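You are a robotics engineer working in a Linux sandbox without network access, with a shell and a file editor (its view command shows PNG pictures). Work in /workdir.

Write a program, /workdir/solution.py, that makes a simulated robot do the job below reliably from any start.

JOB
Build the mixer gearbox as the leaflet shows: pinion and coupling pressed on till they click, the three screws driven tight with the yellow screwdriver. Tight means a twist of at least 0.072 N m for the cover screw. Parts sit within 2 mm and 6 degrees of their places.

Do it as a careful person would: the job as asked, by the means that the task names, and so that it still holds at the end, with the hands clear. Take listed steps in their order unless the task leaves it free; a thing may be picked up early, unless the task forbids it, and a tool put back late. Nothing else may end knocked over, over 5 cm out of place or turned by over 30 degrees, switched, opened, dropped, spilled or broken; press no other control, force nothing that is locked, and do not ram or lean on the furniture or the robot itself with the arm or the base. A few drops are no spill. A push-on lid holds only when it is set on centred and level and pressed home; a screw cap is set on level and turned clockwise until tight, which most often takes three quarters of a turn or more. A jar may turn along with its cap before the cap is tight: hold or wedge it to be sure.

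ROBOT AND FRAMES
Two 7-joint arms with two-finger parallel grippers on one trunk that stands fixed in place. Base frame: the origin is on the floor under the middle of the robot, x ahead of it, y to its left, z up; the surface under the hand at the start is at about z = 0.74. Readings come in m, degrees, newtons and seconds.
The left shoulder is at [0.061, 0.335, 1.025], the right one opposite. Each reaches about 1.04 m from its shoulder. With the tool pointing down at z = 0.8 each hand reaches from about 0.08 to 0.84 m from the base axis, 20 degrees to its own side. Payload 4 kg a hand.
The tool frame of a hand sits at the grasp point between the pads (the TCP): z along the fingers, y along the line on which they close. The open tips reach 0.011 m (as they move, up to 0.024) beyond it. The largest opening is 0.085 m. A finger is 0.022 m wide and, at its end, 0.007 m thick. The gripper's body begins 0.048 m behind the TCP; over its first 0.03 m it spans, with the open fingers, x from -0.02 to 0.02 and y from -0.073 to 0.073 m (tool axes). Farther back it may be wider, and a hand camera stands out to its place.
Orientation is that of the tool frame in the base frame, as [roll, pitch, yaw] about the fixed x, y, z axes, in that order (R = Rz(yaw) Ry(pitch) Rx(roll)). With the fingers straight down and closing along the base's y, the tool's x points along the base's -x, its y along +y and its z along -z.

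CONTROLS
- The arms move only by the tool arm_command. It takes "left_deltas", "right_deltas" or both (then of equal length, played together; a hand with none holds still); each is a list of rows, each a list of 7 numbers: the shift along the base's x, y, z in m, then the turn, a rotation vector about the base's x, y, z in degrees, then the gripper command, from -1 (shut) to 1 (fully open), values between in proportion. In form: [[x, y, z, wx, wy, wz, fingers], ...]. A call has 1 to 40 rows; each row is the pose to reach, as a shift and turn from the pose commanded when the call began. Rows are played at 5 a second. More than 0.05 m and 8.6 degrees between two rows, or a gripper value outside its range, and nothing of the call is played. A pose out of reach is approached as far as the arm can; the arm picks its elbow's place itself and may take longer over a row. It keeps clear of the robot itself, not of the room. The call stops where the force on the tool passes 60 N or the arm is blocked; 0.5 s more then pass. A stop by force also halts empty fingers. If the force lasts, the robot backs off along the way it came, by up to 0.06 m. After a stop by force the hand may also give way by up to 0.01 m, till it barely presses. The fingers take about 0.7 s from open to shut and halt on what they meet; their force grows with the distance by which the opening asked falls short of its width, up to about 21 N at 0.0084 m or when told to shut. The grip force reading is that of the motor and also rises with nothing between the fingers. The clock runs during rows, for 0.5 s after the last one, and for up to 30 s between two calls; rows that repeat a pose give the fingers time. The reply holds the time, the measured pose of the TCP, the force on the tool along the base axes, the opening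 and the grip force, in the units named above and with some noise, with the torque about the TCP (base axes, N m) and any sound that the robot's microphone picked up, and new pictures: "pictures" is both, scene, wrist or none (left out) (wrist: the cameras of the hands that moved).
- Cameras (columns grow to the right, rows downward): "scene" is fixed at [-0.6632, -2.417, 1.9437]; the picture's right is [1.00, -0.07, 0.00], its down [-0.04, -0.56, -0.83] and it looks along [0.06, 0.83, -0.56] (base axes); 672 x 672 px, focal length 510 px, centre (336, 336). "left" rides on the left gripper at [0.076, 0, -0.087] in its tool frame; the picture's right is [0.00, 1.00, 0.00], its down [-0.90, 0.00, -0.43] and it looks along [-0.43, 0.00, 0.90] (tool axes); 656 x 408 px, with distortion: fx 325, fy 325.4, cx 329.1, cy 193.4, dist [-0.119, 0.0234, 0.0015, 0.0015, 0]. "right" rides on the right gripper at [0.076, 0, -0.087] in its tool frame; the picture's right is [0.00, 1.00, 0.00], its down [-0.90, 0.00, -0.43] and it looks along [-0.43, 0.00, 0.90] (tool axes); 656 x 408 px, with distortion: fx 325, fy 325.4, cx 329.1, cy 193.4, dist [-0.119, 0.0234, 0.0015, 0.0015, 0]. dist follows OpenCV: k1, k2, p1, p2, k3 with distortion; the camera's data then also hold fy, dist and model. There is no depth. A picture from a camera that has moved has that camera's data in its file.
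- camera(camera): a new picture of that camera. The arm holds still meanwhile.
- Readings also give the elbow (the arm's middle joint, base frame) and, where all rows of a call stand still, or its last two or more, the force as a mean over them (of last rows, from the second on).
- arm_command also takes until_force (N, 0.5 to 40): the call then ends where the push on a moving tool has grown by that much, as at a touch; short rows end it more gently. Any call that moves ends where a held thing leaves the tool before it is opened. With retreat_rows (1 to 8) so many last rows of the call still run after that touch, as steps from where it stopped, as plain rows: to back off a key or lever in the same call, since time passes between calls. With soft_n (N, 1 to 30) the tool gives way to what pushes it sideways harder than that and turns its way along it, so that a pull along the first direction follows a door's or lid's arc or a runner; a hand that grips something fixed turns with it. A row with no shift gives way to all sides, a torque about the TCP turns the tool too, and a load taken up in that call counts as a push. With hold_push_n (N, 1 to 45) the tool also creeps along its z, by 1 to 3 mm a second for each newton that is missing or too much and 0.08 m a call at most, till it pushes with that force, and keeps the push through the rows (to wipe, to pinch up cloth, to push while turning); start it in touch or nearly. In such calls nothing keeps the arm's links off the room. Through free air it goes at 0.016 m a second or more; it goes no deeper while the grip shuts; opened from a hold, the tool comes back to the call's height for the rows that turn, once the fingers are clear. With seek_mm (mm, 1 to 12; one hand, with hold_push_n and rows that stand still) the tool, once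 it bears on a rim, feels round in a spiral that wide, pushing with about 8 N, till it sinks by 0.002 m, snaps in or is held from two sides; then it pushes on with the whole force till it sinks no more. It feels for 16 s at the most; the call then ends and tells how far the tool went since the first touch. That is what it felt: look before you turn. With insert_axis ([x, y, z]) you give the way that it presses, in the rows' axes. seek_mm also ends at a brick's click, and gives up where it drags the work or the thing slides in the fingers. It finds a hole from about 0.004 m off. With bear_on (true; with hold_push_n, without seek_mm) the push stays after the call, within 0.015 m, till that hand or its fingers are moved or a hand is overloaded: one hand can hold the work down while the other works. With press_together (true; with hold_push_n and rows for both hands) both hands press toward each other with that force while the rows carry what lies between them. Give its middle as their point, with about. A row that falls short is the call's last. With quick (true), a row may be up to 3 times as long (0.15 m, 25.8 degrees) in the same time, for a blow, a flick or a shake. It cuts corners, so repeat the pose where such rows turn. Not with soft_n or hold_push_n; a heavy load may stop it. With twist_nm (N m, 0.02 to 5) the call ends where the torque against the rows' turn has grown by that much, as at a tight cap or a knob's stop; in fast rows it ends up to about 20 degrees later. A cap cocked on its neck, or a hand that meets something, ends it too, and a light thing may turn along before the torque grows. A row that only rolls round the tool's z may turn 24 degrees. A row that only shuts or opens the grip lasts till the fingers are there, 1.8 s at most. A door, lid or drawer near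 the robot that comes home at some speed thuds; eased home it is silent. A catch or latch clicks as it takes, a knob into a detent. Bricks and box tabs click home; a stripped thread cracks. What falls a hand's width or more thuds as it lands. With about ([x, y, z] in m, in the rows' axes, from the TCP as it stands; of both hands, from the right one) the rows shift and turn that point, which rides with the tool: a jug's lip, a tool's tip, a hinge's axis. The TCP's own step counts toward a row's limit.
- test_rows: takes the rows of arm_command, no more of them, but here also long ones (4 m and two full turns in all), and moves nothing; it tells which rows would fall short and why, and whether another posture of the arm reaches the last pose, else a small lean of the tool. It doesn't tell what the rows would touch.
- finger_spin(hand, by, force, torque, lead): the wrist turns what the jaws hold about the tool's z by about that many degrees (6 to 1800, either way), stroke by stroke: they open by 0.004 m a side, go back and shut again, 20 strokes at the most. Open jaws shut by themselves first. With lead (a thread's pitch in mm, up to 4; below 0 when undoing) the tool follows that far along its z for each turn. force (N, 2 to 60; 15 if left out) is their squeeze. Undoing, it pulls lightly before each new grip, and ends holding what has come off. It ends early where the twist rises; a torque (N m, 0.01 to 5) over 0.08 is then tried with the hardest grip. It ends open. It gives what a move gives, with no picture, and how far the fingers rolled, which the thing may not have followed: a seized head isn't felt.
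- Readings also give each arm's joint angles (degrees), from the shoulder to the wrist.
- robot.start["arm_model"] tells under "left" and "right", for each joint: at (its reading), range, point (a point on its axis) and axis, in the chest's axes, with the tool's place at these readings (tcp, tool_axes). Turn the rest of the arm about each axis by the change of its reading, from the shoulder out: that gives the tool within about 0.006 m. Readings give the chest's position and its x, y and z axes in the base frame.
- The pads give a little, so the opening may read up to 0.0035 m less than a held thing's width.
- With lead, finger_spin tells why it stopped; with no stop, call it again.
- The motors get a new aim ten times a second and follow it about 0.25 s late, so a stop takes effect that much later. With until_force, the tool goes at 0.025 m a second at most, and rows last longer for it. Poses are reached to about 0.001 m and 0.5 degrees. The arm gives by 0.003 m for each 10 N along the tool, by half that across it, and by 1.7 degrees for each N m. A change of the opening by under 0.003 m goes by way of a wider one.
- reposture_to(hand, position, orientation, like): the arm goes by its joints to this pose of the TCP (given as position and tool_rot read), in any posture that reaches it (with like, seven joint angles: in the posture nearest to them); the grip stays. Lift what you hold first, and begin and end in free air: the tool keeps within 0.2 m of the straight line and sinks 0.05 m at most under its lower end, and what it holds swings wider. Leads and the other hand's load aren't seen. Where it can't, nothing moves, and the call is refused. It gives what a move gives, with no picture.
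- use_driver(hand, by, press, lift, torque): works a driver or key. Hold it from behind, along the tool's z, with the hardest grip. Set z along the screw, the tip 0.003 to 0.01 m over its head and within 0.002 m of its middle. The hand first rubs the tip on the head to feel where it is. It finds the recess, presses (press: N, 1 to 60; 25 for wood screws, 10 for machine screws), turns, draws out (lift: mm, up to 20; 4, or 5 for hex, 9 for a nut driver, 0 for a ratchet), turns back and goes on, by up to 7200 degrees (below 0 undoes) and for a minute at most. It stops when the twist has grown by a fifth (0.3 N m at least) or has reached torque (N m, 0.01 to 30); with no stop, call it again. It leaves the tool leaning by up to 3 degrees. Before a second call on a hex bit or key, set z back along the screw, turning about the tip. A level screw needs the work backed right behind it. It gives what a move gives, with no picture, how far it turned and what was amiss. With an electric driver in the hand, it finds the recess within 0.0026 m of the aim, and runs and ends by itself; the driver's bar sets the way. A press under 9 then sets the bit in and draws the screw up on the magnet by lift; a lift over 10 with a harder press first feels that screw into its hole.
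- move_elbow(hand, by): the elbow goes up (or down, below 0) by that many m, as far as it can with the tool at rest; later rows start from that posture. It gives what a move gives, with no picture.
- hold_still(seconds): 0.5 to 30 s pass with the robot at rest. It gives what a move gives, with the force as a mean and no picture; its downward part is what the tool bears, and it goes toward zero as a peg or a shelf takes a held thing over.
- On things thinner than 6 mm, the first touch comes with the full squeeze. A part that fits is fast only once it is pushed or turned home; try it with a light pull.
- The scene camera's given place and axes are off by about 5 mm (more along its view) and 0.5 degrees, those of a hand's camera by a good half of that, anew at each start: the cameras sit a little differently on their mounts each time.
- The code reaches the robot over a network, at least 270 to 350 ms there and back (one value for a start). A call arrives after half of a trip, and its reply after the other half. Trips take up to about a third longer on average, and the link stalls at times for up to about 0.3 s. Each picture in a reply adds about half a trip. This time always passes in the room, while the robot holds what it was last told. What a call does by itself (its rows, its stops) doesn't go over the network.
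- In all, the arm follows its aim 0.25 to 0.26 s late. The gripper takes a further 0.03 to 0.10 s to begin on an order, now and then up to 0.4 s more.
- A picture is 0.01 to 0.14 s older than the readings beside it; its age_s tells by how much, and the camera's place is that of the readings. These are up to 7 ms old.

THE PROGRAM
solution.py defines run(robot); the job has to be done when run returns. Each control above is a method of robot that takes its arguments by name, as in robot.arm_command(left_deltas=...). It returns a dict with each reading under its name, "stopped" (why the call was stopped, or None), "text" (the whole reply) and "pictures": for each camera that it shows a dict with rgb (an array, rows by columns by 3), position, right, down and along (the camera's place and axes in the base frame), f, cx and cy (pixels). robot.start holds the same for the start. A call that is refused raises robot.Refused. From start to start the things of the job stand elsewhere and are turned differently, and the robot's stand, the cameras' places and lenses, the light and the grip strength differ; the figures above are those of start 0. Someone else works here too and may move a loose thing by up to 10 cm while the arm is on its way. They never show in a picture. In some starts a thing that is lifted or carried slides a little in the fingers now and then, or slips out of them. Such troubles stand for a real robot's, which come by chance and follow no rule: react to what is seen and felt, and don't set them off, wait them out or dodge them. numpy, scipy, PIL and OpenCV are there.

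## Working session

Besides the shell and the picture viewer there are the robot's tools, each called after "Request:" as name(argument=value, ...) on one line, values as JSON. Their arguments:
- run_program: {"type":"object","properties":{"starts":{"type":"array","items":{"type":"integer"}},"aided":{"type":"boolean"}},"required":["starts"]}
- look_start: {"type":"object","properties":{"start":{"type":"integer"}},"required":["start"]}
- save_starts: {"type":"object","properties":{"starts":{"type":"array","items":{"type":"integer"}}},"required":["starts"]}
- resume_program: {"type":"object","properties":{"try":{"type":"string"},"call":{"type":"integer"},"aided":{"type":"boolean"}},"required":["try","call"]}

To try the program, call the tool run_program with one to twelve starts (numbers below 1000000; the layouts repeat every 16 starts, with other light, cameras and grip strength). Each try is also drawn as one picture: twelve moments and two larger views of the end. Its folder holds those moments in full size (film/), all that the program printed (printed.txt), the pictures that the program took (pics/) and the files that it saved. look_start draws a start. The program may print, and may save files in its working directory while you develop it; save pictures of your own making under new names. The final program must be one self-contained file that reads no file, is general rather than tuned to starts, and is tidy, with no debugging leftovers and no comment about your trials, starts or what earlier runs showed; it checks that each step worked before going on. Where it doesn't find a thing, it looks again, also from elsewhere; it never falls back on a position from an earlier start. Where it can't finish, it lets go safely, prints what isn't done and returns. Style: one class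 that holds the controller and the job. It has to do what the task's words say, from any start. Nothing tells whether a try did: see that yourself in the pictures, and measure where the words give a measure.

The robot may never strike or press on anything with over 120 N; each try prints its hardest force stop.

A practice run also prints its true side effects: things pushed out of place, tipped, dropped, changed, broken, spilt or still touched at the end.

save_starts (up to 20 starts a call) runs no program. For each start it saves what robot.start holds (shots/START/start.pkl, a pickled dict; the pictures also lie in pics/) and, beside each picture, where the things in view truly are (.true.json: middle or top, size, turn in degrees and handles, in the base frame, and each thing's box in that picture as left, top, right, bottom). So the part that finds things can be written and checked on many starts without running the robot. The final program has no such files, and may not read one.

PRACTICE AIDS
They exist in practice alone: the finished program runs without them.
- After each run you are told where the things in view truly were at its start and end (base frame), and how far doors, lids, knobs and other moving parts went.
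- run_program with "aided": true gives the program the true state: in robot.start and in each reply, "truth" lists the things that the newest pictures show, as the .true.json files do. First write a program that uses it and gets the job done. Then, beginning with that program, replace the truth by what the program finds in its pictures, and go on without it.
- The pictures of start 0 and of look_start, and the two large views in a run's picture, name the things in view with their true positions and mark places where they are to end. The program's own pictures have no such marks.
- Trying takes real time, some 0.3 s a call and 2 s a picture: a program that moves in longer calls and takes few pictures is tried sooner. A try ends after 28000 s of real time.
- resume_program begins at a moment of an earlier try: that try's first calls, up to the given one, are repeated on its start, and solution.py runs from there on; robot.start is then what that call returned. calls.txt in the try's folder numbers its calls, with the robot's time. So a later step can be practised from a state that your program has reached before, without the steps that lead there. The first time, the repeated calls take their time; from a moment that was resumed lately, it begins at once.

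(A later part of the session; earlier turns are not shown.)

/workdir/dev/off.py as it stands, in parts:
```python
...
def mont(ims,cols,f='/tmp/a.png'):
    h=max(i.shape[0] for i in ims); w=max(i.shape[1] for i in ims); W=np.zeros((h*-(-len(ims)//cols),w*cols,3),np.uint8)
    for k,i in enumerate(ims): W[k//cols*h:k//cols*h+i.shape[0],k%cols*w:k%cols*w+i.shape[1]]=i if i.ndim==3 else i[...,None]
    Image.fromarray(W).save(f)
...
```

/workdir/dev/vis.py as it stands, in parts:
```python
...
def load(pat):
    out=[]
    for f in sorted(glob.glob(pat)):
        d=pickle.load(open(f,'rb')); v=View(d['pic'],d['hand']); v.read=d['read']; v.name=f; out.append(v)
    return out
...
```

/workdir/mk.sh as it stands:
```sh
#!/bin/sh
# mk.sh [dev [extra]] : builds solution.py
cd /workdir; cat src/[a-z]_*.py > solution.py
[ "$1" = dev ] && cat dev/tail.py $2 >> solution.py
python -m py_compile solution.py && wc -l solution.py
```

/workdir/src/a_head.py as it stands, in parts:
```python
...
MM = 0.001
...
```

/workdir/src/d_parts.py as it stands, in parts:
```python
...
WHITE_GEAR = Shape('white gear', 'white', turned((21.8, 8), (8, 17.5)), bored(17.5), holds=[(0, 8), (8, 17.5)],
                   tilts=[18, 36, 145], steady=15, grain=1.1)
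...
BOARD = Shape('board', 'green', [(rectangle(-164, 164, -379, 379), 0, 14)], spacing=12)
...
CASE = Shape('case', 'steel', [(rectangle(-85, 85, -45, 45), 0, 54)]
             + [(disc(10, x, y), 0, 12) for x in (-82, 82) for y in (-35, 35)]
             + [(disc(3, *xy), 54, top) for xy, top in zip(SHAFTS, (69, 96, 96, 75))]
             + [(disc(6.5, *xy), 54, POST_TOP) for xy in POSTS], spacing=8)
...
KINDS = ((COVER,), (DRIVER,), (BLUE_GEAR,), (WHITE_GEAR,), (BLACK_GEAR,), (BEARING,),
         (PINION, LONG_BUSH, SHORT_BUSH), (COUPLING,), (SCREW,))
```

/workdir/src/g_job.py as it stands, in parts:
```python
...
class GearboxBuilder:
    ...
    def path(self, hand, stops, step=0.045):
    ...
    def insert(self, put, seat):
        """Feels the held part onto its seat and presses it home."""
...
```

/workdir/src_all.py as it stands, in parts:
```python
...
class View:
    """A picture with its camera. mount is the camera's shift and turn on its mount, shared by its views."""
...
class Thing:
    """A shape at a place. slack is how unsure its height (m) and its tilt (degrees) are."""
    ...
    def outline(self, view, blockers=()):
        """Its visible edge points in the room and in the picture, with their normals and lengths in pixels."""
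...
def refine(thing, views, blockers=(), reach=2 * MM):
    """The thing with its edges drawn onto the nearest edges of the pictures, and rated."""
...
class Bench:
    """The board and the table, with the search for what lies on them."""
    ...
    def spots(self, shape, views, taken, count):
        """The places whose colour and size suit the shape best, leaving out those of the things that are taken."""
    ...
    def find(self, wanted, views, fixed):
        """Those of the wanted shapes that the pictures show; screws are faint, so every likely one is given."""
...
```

```bash
cd /workdir; cut -c1-330 runs/021_start13/log.txt | head -24; echo; cut -c1-330 runs/021_start0/log.txt | head -20; ls runs/021_start13 | head -40 | tr '\n' ' '
```

```text
case [ 589.9 -100.7  754.2] err [-0.1 -0.7  0.2] tilt 0/0 26
stock cov(29,-245)33 scr(-130,-266)t86 13 blu(-34,196)15 bla(-99,335)18 bea(-184,19)20 pin(125,89)9 lon(-35,326)10 sho(53,326)8 cou(-183,-104)15 scr(-88,-293)7 scr(96,64)6 scr(106,-78)6
   seen v17 pinion m0.44 e5.5 err [-0.3 -1.1  0.2] tilt 0/0
  !! grasp #31 v17: the pinion is not in the fingers as it should be
stock cov(29,-245)33 scr(-130,-266)t86 12 blu(-34,196)17 bla(-99,335)19 bea(-184,19)19 pin(40,132)9 lon(-35,326)10 sho(53,326)7 cou(-182,-104)15 scr(-87,-293)7 scr(96,64)6 scr(106,-78)6 scr(1,-337)t81 4
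   seen v26 pinion m0.44 e5.6 err [ 0.2 -0.5  0.2] tilt 0/0
   grasp l248/0 w 12.8/12.0 open 26 held [-0.5 -0.  35.3] plan [ 0.  -0.  34.3] q [ 22  54 -17  47  14  81 -74]
     #54 t193 arm_command l {'hold_push_n': 25, 'seek_mm': 3} [590.  -48.5 841.9] F [0.1, 0.5, 0.9] T [0.01, 0.03, -0.04] w12.8 q [  31   58  -13   51   11   72 -101] stopped in row 5 (left hand): it sank and bears again, or is held from two sides; the commanded pose ['the left tool went since the first touch: [-0.0001, 0.0001, 
   insert l275/0 foot-goal [-0.3 -0.2 -3.6]
   inspect v28 err [-0.1 -0.7  0.2] tilt 0/0 | case err [-0.1 -0.7  0.2] tilt 0/0
MOUNTED pinion t204 rt299 #60
stock cov(29,-245)33 scr(-130,-267)t86 14 blu(-34,196)16 bla(-99,335)18 bea(-184,19)18 lon(-35,325)10 sho(53,326)8 cou(-182,-104)14 scr(-87,-293)7 scr(96,64)6 scr(106,-78)5
stock cov(29,-245)35 scr(-130,-265)t86 10 blu(-34,196)16 bla(-99,335)17 bea(-184,19)21 lon(-35,326)10 sho(53,326)9 cou(-182,-104)15 scr(-87,-293)7 scr(96,64)5 scr(106,-77)5
stock cov(28,-245)36 scr(-130,-267)t86 13 blu(-35,196)15 bla(-99,335)15 bea(-185,19)18 lon(-36,326)10 sho(53,326)7 cou(-183,-104)7 scr(-88,-293)6 scr(96,64)6 scr(106,-78)6
  !! fetch #72 v52: the white gear was not found
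stock cov(29,-245)33 scr(-130,-267)t86 13 blu(-34,196)17 bla(-99,335)18 bea(-184,19)19 lon(-35,326)10 sho(53,326)7 cou(-182,-104)15 scr(-87,-293)7 scr(96,64)6 scr(106,-78)5
stock cov(29,-245)35 scr(-130,-265)t86 9 blu(-34,197)16 bla(-99,335)17 bea(-184,19)21 lon(-35,326)10 sho(53,326)8 cou(-182,-104)15 scr(-87,-293)7 scr(96,64)5 scr(106,-78)4
stock cov(28,-245)36 scr(-130,-267)t86 12 blu(-35,197)15 bla(-99,335)15 bea(-185,19)18 lon(-36,326)10 sho(53,326)8 cou(-183,-104)7 scr(-88,-293)7 scr(96,64)6 scr(106,-78)6
  !! fetch #86 v76: the white gear was not found
stock cov(29,-245)32 scr(-130,-267)t86 14 blu(-34,196)16 bla(-100,335)18 bea(-184,19)18 lon(-36,326)9 sho(53,326)7 cou(-182,-104)14 scr(-87,-293)7 scr(96,64)6 scr(106,-78)6
stock cov(29,-245)35 scr(-130,-265)t86 9 blu(-35,197)16 bla(-99,335)17 bea(-184,19)22 lon(-35,325)10 sho(53,326)8 cou(-182,-104)15 scr(-87,-293)7 scr(96,64)5 scr(106,-77)4
stock cov(28,-245)36 scr(-130,-267)t86 12 blu(-35,197)16 bla(-99,335)15 bea(-185,19)18 lon(-36,326)10 sho(52,326)7 cou(-183,-104)7 scr(-88,-293)6 scr(96,64)6 scr(106,-78)6
  !! fetch #100 v100: the white gear was not found
stock cov(28,-245)31 scr(-130,-267)t86 14 blu(-34,196)17 bla(-99,335)19 bea(-184,19)19 lon(-35,326)9 sho(53,326)7 cou(-182,-104)15 scr(-88,-293)7 scr(106,-78)5 scr(96,64)5

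case [639.3   0.6 754.3] err [-0.7  0.6  0.3] tilt 0/0 26
stock cov(0,-235)t3 32 scr(-130,-267)t86 13 blu(-171,285)13 bla(-56,325)17 bea(-209,74)19 pin(-71,-83)10 lon(94,-55)12 sho(69,28)10 cou(-175,152)14 scr(-124,64)6 scr(120,-204)6 scr(125,-139)5 scr(-181,312)t85 4
  !! relocate #28 v17: the pinion is not where it was seen
stock cov(0,-235)t3 33 scr(-130,-267)t86 13 blu(-171,285)13 bla(-56,325)16 bea(-209,74)19 pin(-156,-37)9 lon(94,-55)12 sho(69,27)10 cou(-175,152)14 scr(-124,64)6 scr(120,-204)6 scr(125,-139)5
   seen v26 pinion m0.46 e5.8 err [0.1 0.5 0.3] tilt 0/0
   grasp l271/0 w 12.8/11.9 open 26 held [ 0.3 -0.  34.6] plan [ 0.  -0.  34.3] q [ 35  41 -12  72   8  68 -96]
     #53 t194 arm_command l {'hold_push_n': 25, 'seek_mm': 3} [640.1  51.9 842.2] F [-0.1, -0.3, 0.5] T [-0.01, 0.0, 0.02] w11.7 q [ 22  56  -8  54   7  70 -89] stopped in row 5 (left hand): it sank and bears again, or is held from two sides; the commanded pose ['the left tool went since the first touch: [0.0002, 0.0001, -0.0035
   insert l265/0 foot-goal [ 0.9 -0.5 -2.7]
   inspect v28 err [-0.6  0.6  0.3] tilt 0/0 | case err [-0.7  0.6  0.3] tilt 0/0
MOUNTED pinion t205 rt292 #59
stock cov(0,-235)t3 32 scr(-130,-267)t86 13 blu(-171,285)13 bla(-56,325)16 bea(-209,74)18 lon(93,-55)11 sho(68,27)10 cou(-175,153)14 scr(-124,64)6 scr(119,-204)6 scr(124,-139)5
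stock cov(0,-235)t3 37 scr(-130,-265)t86 10 blu(-171,285)10 bla(-56,325)15 bea(-209,74)18 lon(94,-55)9 sho(69,28)10 cou(-175,152)14 scr(-124,64)7 scr(120,-204)5 scr(125,-139)5
stock cov(0,-235)t3 39 scr(-130,-267)t86 13 blu(-172,285)17 bla(-56,326)16 bea(-209,74)13 lon(93,-55)12 sho(69,27)8 cou(-176,153)7 scr(-125,64)6 scr(119,-204)6 scr(124,-139)5
  !! fetch #71 v52: the white gear was not found
stock cov(0,-235)t3 32 scr(-130,-267)t86 13 blu(-171,285)13 bla(-56,325)16 bea(-209,73)19 lon(94,-55)12 sho(69,28)9 cou(-175,152)14 scr(-124,65)6 scr(120,-204)6 scr(124,-139)5
stock cov(0,-235)t3 33 scr(-130,-265)t86 10 blu(-171,284)10 whi(213,78)t43 3 bla(-56,325)15 bea(-209,73)19 lon(93,-55)9 sho(68,28)9 cou(-175,152)14 scr(-124,64)7 scr(120,-204)5 scr(125,-139)5
  !! fetch #81 v68: there is no way to grip the white gear
  !! fetch #83 v68: there is no way to grip the white gear
  !! fetch #85 v68: there is no way to grip the white gear
  !! fetch #87 v68: there is no way to grip the white gear
calls.txt film film.png log.txt pics printed.txt solution.py v_001_find_bench.pkl v_002_find_bench.pkl v_003_find_bench-survey.pkl v_004_find_bench-survey.pkl v_005_find_bench-survey.pkl v_006_find_bench-survey.pkl v_007_find_bench-survey.pkl v_008_find_bench-survey.pkl v_009_find_bench-survey.pkl v_010_find_bench-survey.pkl v_011_find_bench-look_at.pkl v_012_find_bench-look_at.pkl v_013_find_bench-look_at.pkl v_014_find_bench-look_at.pkl v_015_find_bench-look_at.pkl v_016_find_bench-look_at.pkl v_017_mount-fetch.pkl v_018_fetch-survey.pkl v_019_fetch-survey.pkl v_020_fetch-survey.pkl v_021_fetch-survey.pkl v_022_fetch-survey.pkl v_023_fetch-survey.pkl v_024_fetch-survey.pkl v_025_fetch-survey.pkl v_026_mount-fetch.pkl v_027_insert-check_hold.pkl v_028_inspect-look_at.pkl v_029_fetch-survey.pkl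 v_030_fetch-survey.pkl v_031_fetch-survey.pkl v_032_fetch-survey.pkl v_033_fetch-survey.pkl 
```

```bash
cd /workdir; cat >> dev/off.py <<'E'
NAME={s.name:s for k in KINDS for s in k}; NAME['case']=CASE
def unpk(t): return None if t is None else Thing(NAME[t[0]],t[1],t[2],t[3])
def lv(d,n,mounts=None):
    f=glob.glob(f'{d}/v_{n:03d}_*.pkl')[0]; k=pickle.load(open(f,'rb')); h=k['hand']; v=View(k['pic'],mounts[h] if mounts else k['mount'],k['read'][h+'_grip_width']); v.hand=h; v.read=k['read']; v.name=os.path.basename(f)[2:-4]
    v.case=unpk(k['case']); v.loose=[unpk(t) for t in k['loose']]; v.mounted=[unpk(t) for t in k['mounted']]; v.held=unpk(k['held']); return v
def lastmounts(d):
    m={}
    for f in sorted(glob.glob(f'{d}/v_*.pkl'))[::-1]:
        k=pickle.load(open(f,'rb')); m.setdefault(k['hand'],k['mount'])
        if len(m)==2: return m
def full(v,things=()):
    im=v.rgb.copy()
    for t in things:
        for p in t.outline(v)[1]: cv2.circle(im,tuple(np.round(p*4).astype(int)),2,(255,0,0),-1,cv2.LINE_AA,2)
    cv2.putText(im,v.name,(2,12),0,.45,(255,255,0),1); return im
def benchof(d):
    m=lastmounts(d); sv=[lv(d,i,m) for i in range(3,11)]; case=lv(d,17).case
    return sv,case,Bench(refine(Thing(BOARD,case.foot-[.0256,0,.014],np.eye(3)),sv,[case],4*MM),sv)
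E
python - <<'E'
import sys; sys.path.insert(0,'/workdir/dev')
from off import *
d='runs/021_start13'; sv,case,B=benchof(d)
print([np.round((p-case.foot)*1000) for p in B.spots(WHITE_GEAR,sv,[case],5)])
vs=[lv(d,i) for i in (17,26,27,28)]
mont([full(v,[v.held] if v.held else []) for v in vs],2)
import cProfile,pstats
p=cProfile.Profile(); p.enable(); F=B.find([s for k in KINDS for s in k],sv,[case]); p.disable(); pstats.Stats(p).sort_stats('cumtime').print_stats(16)
E
```

```text
[array([200., -95.,  -1.]), array([200.,  51.,  -1.]), array([189., 116.,  -1.]), array([ 200., -236.,   -1.]), array([-181.,  192.,   13.])]
         5112744 function calls (5111484 primitive calls) in 80.136 seconds

   Ordered by: cumulative time
   List reduced from 209 to 16 due to restriction <16>

   ncalls  tottime  percall  cumtime  percall filename:lineno(function)
        1    0.009    0.009   80.136   80.136 /workdir/src_all.py:691(find)
       39    0.037    0.001   74.338    1.906 /workdir/src_all.py:652(locate)
     8912    1.772    0.000   52.545    0.006 /workdir/src_all.py:407(outline)
      324    0.825    0.003   39.633    0.122 /workdir/src_all.py:464(refine)
    64153   27.392    0.000   37.823    0.001 /workdir/src_all.py:360(hides)
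12983/11723    0.036    0.000   35.027    0.003 {built-in method builtins.sorted}
      116    0.001    0.000   34.874    0.301 /workdir/src_all.py:484(strongest)
     1337    0.003    0.000   34.868    0.026 /workdir/src_all.py:485(<genexpr>)
     1216    3.012    0.002   34.032    0.028 /workdir/src_all.py:452(slide)
      754    0.006    0.000   17.198    0.023 /workdir/src_all.py:670(<genexpr>)
    48620    0.952    0.000   11.394    0.000 /workdir/src_all.py:209(project)
   566311   10.521    0.000   10.521    0.000 {method 'reduce' of 'numpy.ufunc' objects}
        2    0.002    0.001    9.655    4.827 /workdir/src_all.py:678(locate_cover)
     8610    2.534    0.000    9.403    0.001 /workdir/src_all.py:420(edge_energy)
        2    0.006    0.003    8.959    4.480 /workdir/src_all.py:685(locate_driver)
    48620    6.031    0.000    7.700    0.000 /workdir/src_all.py:200(distort)
```

View /tmp/a.png

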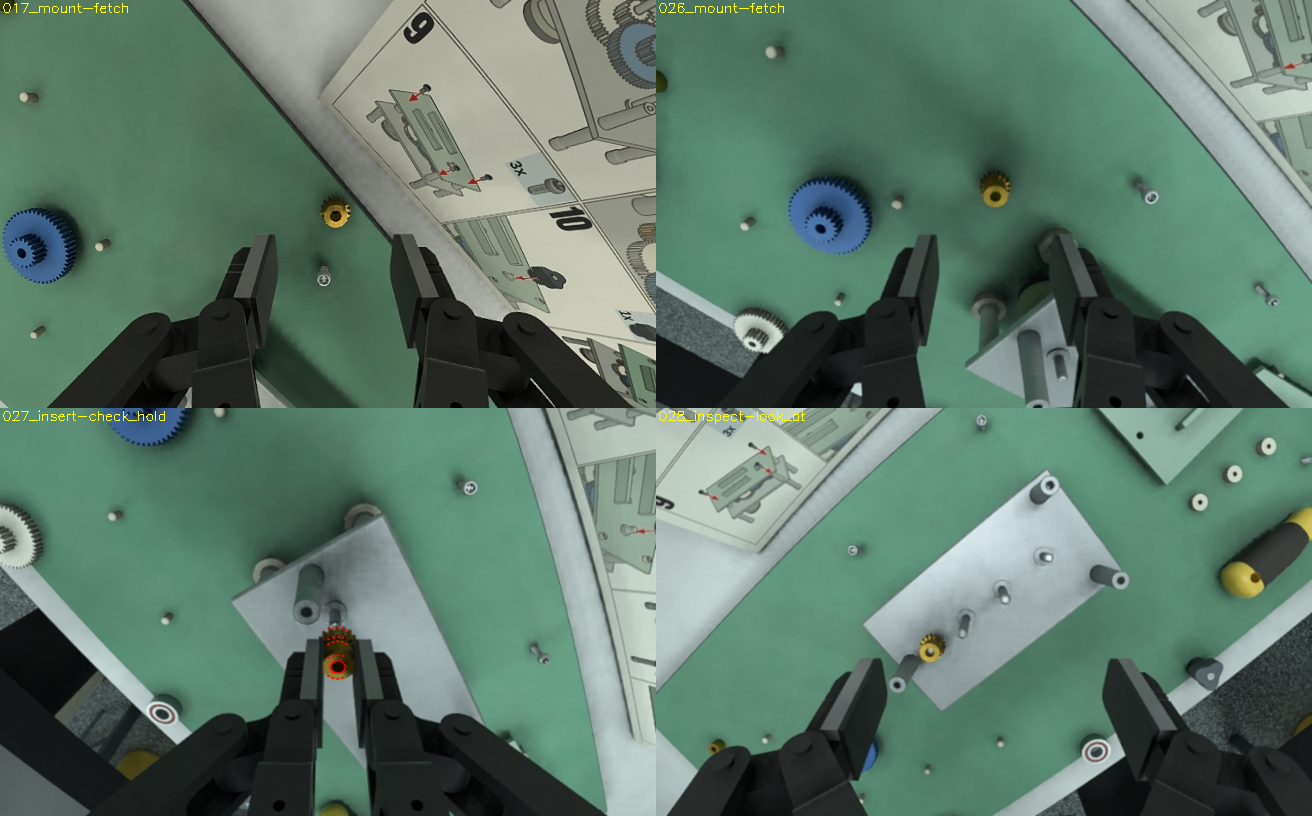

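```bash
cd /workdir && ls && wc -l src/* dev/* && cat mk.sh && cat src/a_head.py src/b_view.py
```

```text
__pycache__
dev
mk.sh
pics
runs
shots
solution.py
src
src_all.py
start0
      0 src/__pycache__
    153 src/a_head.py
    152 src/b_view.py
    188 src/c_shape.py
     67 src/d_parts.py
    189 src/e_find.py
    237 src/f_plan.py
    380 src/g_job.py
      0 dev/__pycache__
     79 dev/collect.py
     57 dev/core.py
     30 dev/exp1.py
     24 dev/exp2.py
     97 dev/exp3.py
     19 dev/kin.py
     37 dev/mo.py
     12 dev/mont.py
     46 dev/off.py
     56 dev/tail.py
     52 dev/vis.py
     13 dev/vm.py
   1888 totalwc: src/__pycache__: Is a directory
wc: dev/__pycache__: Is a directory
```

```bash
cd /workdir && cat src/c_shape.py src/d_parts.py
```

```text
# ---------------------------------------------------------------- shapes and how they are fitted to pictures

def disc(radius, x=0.0, y=0.0):
    angles = np.linspace(0, 2 * np.pi, int(np.clip(3 * radius, 16, 48)), endpoint=False)
    return np.column_stack([x + radius * np.cos(angles), y + radius * np.sin(angles)])


def rectangle(x0, x1, y0, y1):
    return np.array([(x0, y0), (x1, y0), (x1, y1), (x0, y1)], float)


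def rounded_triangle(reach, radius):
    lobes = [[reach * level(lobe)[:2] + radius * level(lobe + a)[:2] for a in range(-60, 61, 15)] for lobe in (0, 120, 240)]
    return np.concatenate(lobes)


class Shape:
    """Convex prisms (outline, low, high) and round marks on their ends (x, y, z, radius, facing), in mm.

    The origin is the middle of the underside. holds are the bands of height at which it may be gripped, flats the
    bearings along which the jaws must close unless it is round, tilts the angles at which it may come to rest and
    steady the tilt from which it rights itself. grain is the size of detail that a fit should smooth over."""

    def __init__(self, name, colour, prisms, marks=(), holds=(), flats=(), tilts=(), steady=0, grain=0.4, spacing=2.0):
        self.name, self.colour, self.flats, self.tilts, self.steady = name, colour, flats, tilts, steady
        self.holds, self.grain = np.array(holds) * MM, grain * MM
        self.prisms = [(outline * MM, low * MM, high * MM) for outline, low, high in prisms]
        self.corners = np.array([(*xy, z) for outline, *ends in self.prisms for xy in outline for z in ends])
        self.height = self.corners[:, 2].max()
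        self.radius = np.hypot(*self.corners[:, :2].T).max()
        self.faces, samples = [], []

        def edge(start, end, first, second, sharp):
            count = max(1, round(np.linalg.norm(end - start) / (spacing * MM)))
            samples.extend([*(start + (end - start) * (i + 0.5) / count), *((end - start) / count), *first, *second, sharp]
                           for i in range(count))

        for outline, low, high in self.prisms:
            ring = np.column_stack([outline, np.zeros(len(outline))])
            following = np.roll(ring, -1, axis=0)
            normals = unit(np.cross(following - ring, UP))
            for a, b, normal, before in zip(ring, following, normals, np.roll(normals, 1, axis=0)):
                edge(a + low * UP, b + low * UP, normal, -UP, True)
                edge(a + high * UP, b + high * UP, normal, UP, True)
                edge(a + low * UP, a + high * UP, normal, before, normal @ before < 0.5)
            self.faces.append((np.vstack([normals, UP, -UP]), np.r_[(normals * ring).sum(1), high, -low] - 0.15 * MM))
        for x, y, z, radius, facing in marks:
            ring = np.insert(disc(radius, x, y), 2, z, axis=1) * MM
            for a, b in zip(ring, np.roll(ring, -1, axis=0)):
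                edge(a, b, facing * UP, facing * UP, True)
        samples = np.array(samples)
        self.points, self.tangents, self.first, self.second = (samples[:, i:i + 3] for i in (0, 3, 6, 9))
        self.sharp = samples[:, 12] > 0

    def hides(self, points, eye):
        hidden = np.zeros(len(points), bool)
        for normals, limits in self.faces:
            slope, room = (eye - points) @ normals.T + 1e-12, limits - points @ normals.T
            enter = np.where(slope < 0, room / slope, 0).max(1)
            hidden |= enter < np.where(slope > 0, room / slope, 1).min(1)
        return hidden

    def edges(self, eye):
        """The points, with their tangents, of the edges that an eye in the shape's frame sees."""
        first, second = (((eye - self.points) * normals).sum(1) > 0 for normals in (self.first, self.second))
        shown = np.flatnonzero(np.where(self.sharp, first | second, first ^ second))
        shown = shown[~self.hides(self.points[shown], eye)]
        return self.points[shown], self.tangents[shown]


@dataclass(eq=False)
class Thing:
    """A shape at a place. slack is how unsure its height (m) and its tilt (degrees) are."""
    shape: Shape
    foot: np.ndarray
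    axes: np.ndarray
    slack: tuple = (0.01 * MM, 0.01)
    match: float = 0.0
    evidence: float = 0.0

    @property
    def axis(self):
        return self.axes[:, 2]

    @property
    def tilt(self):
        return np.degrees(np.arccos(np.clip(self.axis[2], -1, 1)))

    @property
    def middle(self):
        return self.foot + self.axis * self.shape.height / 2

    def placed(self, points):
        return self.foot + np.asarray(points) @ self.axes.T

    def local(self, points):
        return (np.asarray(points) - self.foot) @ self.axes

    def moved(self, shift, rotation=np.eye(3)):
        return replace(self, foot=self.middle + shift + rotation @ (self.foot - self.middle), axes=rotation @ self.axes)

    def outline(self, view, blockers=()):
        """Its visible edge points in the room and in the picture, with their normals and lengths in pixels."""
        points, tangents = self.shape.edges(self.local(view.place))
        points, tangents = self.placed(points), tangents @ self.axes.T
        shown = view.sees(points)
        for other in blockers:
            shown &= ~other.shape.hides(other.local(points), other.local(view.place))
        points, pixels = points[shown], view.project(points[shown])
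        steps = view.project(points + tangents[shown]) - pixels
        lengths = np.linalg.norm(steps, axis=1) + 1e-9
        return points, pixels, steps[:, ::-1] * [1, -1] / lengths[:, None], lengths


def edge_energy(view, thing, pixels, normals, blur=0.0):
    """The squared gradient across an edge less that along it, and its share of the whole gradient."""
    tensor = lookup(view.tensor(max(blur, thing.shape.grain) * view.scale(thing.middle)), pixels)
    x, y = normals[..., 0], normals[..., 1]
    across = (x * x - y * y) * (tensor[..., 0] - tensor[..., 2]) + 4 * x * y * tensor[..., 1]
    return across, across / (tensor[..., 0] + tensor[..., 2] + 0.07 ** 2)


def nearest_edges(view, thing, pixels, normals, width):
    """How many pixels along each normal the best edge within about width lies, and how good an edge it is."""
    offsets = np.arange(-round(4 * width) - 1, round(4 * width) + 2) * 0.5
    across, share = edge_energy(view, thing, pixels[:, None] + normals[:, None] * offsets[:, None], normals[:, None])
    strength = np.sqrt(np.maximum(across, 0))
    before, at, after = strength[:, :-2], strength[:, 1:-1], strength[:, 2:]
    misses = offsets[1:-1] + np.clip(0.25 * (before - after) / np.minimum(before - 2 * at + after, -1e-9), -0.5, 0.5)
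    rating = ((at >= before) & (at > after)) * share[:, 1:-1] * (at + 0.1) / (at + 0.15) * np.exp(-0.5 * (misses / width) ** 2)
    best = np.arange(len(pixels)), rating.argmax(1)
    return misses[best], rating[best]


def rated(thing, views, blockers=()):
    """The thing with the share of its edges that the pictures show (match) and the weight of that (evidence)."""
    agreement = length = 0.0
    for view in views:
        _, pixels, normals, lengths = thing.outline(view, blockers)
        if len(pixels):
            width = max(0.8, 0.6 * MM * view.scale(thing.middle))
            agreement += nearest_edges(view, thing, pixels, normals, width)[1] @ lengths
            length += lengths.sum()
    return replace(thing, match=agreement / (length + 10), evidence=(agreement - 0.1 * length) / np.sqrt(length + 10))


def slide(thing, views, shifts, blockers=(), blur=0.0):
    """The thing moved by the one of these shifts at which its edges agree best with the pictures."""
    agreement, length = np.zeros(len(shifts)), 10.0
    for view in views:
        _, pixels, normals, lengths = thing.outline(view, blockers)
        if len(pixels):
            moves = view.project(thing.middle + shifts) - view.project(thing.middle)
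            agreement += edge_energy(view, thing, pixels + moves[:, None], normals, blur)[1] @ lengths
            length += lengths.sum()
    return replace(thing.moved(shifts[agreement.argmax()]), evidence=agreement.max() / np.sqrt(length))


def refine(thing, views, blockers=(), reach=2 * MM):
    """The thing with its edges drawn onto the nearest edges of the pictures, and rated."""
    stiffness = 1 / np.array([5 * MM, 5 * MM, thing.slack[0], *np.radians([thing.slack[1]] * 2), 0.3]) ** 2
    total = np.zeros(6)
    for span in reach * np.array([1, 0.8, 0.6, 0.4, 0.3]):
        matrix, vector = np.diag(stiffness), -stiffness * total
        for view in views:
            points, pixels, normals, lengths = thing.outline(view, blockers)
            if len(points):
                misses, rating = nearest_edges(view, thing, pixels, normals, max(1.0, span * view.scale(thing.middle)))
                pull = np.stack([((view.project(points + d) - pixels) * normals).sum(1) / 1e-4 for d in np.eye(3) * 1e-4], 1)
                jacobian = np.hstack([pull, np.cross(points - thing.middle, pull)])
                weighted = jacobian * (rating * lengths / 3)[:, None]
                matrix, vector = matrix + weighted.T @ jacobian, vector + weighted.T @ misses
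        step = np.linalg.solve(matrix, vector)
        total += step
        thing = thing.moved(step[:3], cv2.Rodrigues(step[3:].copy())[0])
    return rated(thing, views, blockers)


def strongest(things, count=None):
    ranked = sorted((thing for thing in things if thing), key=lambda thing: -thing.evidence)
    return ranked[:count] if count else next(iter(ranked), None)


def level_shifts(reach, step):
    shifts = level_grid(np.zeros(3), 0, (reach, reach), step).reshape(-1, 3)
    return shifts[np.linalg.norm(shifts, axis=1) <= reach + step / 2]


# ---------------------------------------------------------------- the kit

def bored(height, radius=3.1):
    return [(0, 0, 0, radius, -1), (0, 0, height, radius, 1)]


def turned(*steps):
    """The prisms of a turned part, from its radii and the heights at which they end."""
    lows = [0] + [high for _, high in steps]
    return [(disc(radius), low, high) for (radius, high), low in zip(steps, lows)]


PINION = Shape('pinion', 'brass', turned((8, 8), (6, 18)), bored(18), holds=[(8, 18)], tilts=[95], steady=25, grain=0.7)
WHITE_GEAR = Shape('white gear', 'white', turned((21.8, 8), (8, 17.5)), bored(17.5), holds=[(0, 8), (8, 17.5)],
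                   tilts=[18, 36, 145], steady=15, grain=1.1)
BLUE_GEAR = Shape('blue gear', 'blue', turned((6.5, 8.5), (23.8, 16.5), (9, 26.5)), bored(26.5),
                  holds=[(8.5, 16.5), (16.5, 26.5)], tilts=[14, 28, 45, 145], steady=8, grain=1.1)
BLACK_GEAR = Shape('black gear', 'black', turned((8.75, 17.5), (26.8, 25.5), (6, 42.5), (4, 51.5)),
                   holds=[(17.5, 25.5), (25.5, 42.5)], tilts=[18, 36, 52, 130], steady=6, grain=1.1)
LONG_BUSH = Shape('long bush', 'brass', turned((6.15, 18.5)), bored(18.5), holds=[(0, 18.5)], tilts=[90], steady=15)
SHORT_BUSH = Shape('short bush', 'brass', turned((6.15, 9.5)), bored(9.5), holds=[(0, 9.5)], tilts=[90], steady=28)
BEARING = Shape('bearing', 'red', turned((14, 10)), bored(10, 6) + bored(10, 8.5) + bored(10, 11.3), holds=[(0, 10)],
                tilts=[35, 90], steady=35)
COUPLING = Shape('coupling', 'slate', [(disc(10.75), 0, 10), (rounded_triangle(9.2, 5.8), 10, 20.5)], bored(20.5, 4),
                 holds=[(10, 20.5)], flats=range(0, 360, 60), tilts=[90], steady=22)
SCREW = Shape('screw', 'steel', turned((2.35, 13.5), (4.1, 17.3)), [(0, 0, 17.3, 2.75, 1)], holds=[(13.5, 17.3)],
              tilts=[81], spacing=1.5)
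COVER = Shape('cover', 'pale', [(rectangle(-85, 85, -44, 44), 0, 4), (rectangle(-42, 25, 15, 19.5), 4, 15.5),
                                (rectangle(-42, 25, -19.5, -15), 4, 15.5)],
              [(x, y, 4, radius, 1) for x, y, radius in
               ((-75, 0, 2.75), (-22, 0, 3.5), (10, 0, 3.5), (46, 0, 6.5), (69.5, 34, 2.75), (69.5, -34, 2.75))],
              holds=[(4, 15.5)], flats=(90, 270), spacing=4)
DRIVER = Shape('screwdriver', 'brass', turned((2.8, 14.5), (3, 101), (13, 127), (16, 180), (17, 198)), grain=0.8, spacing=3)
STUD = Shape('flat screw of the board', 'steel', turned((4.3, 1)))
BOARD = Shape('board', 'green', [(rectangle(-164, 164, -379, 379), 0, 14)], spacing=12)

BOARD_TOP = 0.754
CASE_ON_BOARD = 0.0256  # from the board's middle to the sockets for the case
SHAFTS = np.array([[-52, 0], [-22, 0], [10, 0], [46, 0]])
POSTS = np.array([[-75, 0], [69.5, 34], [69.5, -34]])
POST_TOP = 92.5
CASE = Shape('case', 'steel', [(rectangle(-85, 85, -45, 45), 0, 54)]
             + [(disc(10, x, y), 0, 12) for x in (-82, 82) for y in (-35, 35)]
             + [(disc(3, *xy), 54, top) for xy, top in zip(SHAFTS, (69, 96, 96, 75))]
             + [(disc(6.5, *xy), 54, POST_TOP) for xy in POSTS], spacing=8)


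@dataclass(frozen=True)
class Seat:
    """Where a part goes, in the case's frame (mm): entry is the top of what it slides over, push the force for it."""
    shape: Shape
    xy: tuple
    height: float
    entry: float
    push: float = 8
    clicks: bool = False


GEAR_TRAIN = [Seat(PINION, SHAFTS[0], 56, 69, 25, True), Seat(WHITE_GEAR, SHAFTS[1], 56, 96), Seat(BLUE_GEAR, SHAFTS[2], 56, 96),
              Seat(BLACK_GEAR, SHAFTS[3], 56, 75), Seat(LONG_BUSH, SHAFTS[1], 73.5, 96), Seat(SHORT_BUSH, SHAFTS[2], 82.5, 96),
              Seat(BEARING, SHAFTS[3], 82, 107.5), Seat(COVER, (0, 0), 92.5, 107.5, 6)]
SCREW_SEATS = [Seat(SCREW, post, 88, 96.5, 3) for post in POSTS]
COUPLING_SEAT = Seat(COUPLING, SHAFTS[3], 98.5, 107.5, 25, True)
KINDS = ((COVER,), (DRIVER,), (BLUE_GEAR,), (WHITE_GEAR,), (BLACK_GEAR,), (BEARING,),
         (PINION, LONG_BUSH, SHORT_BUSH), (COUPLING,), (SCREW,))
```

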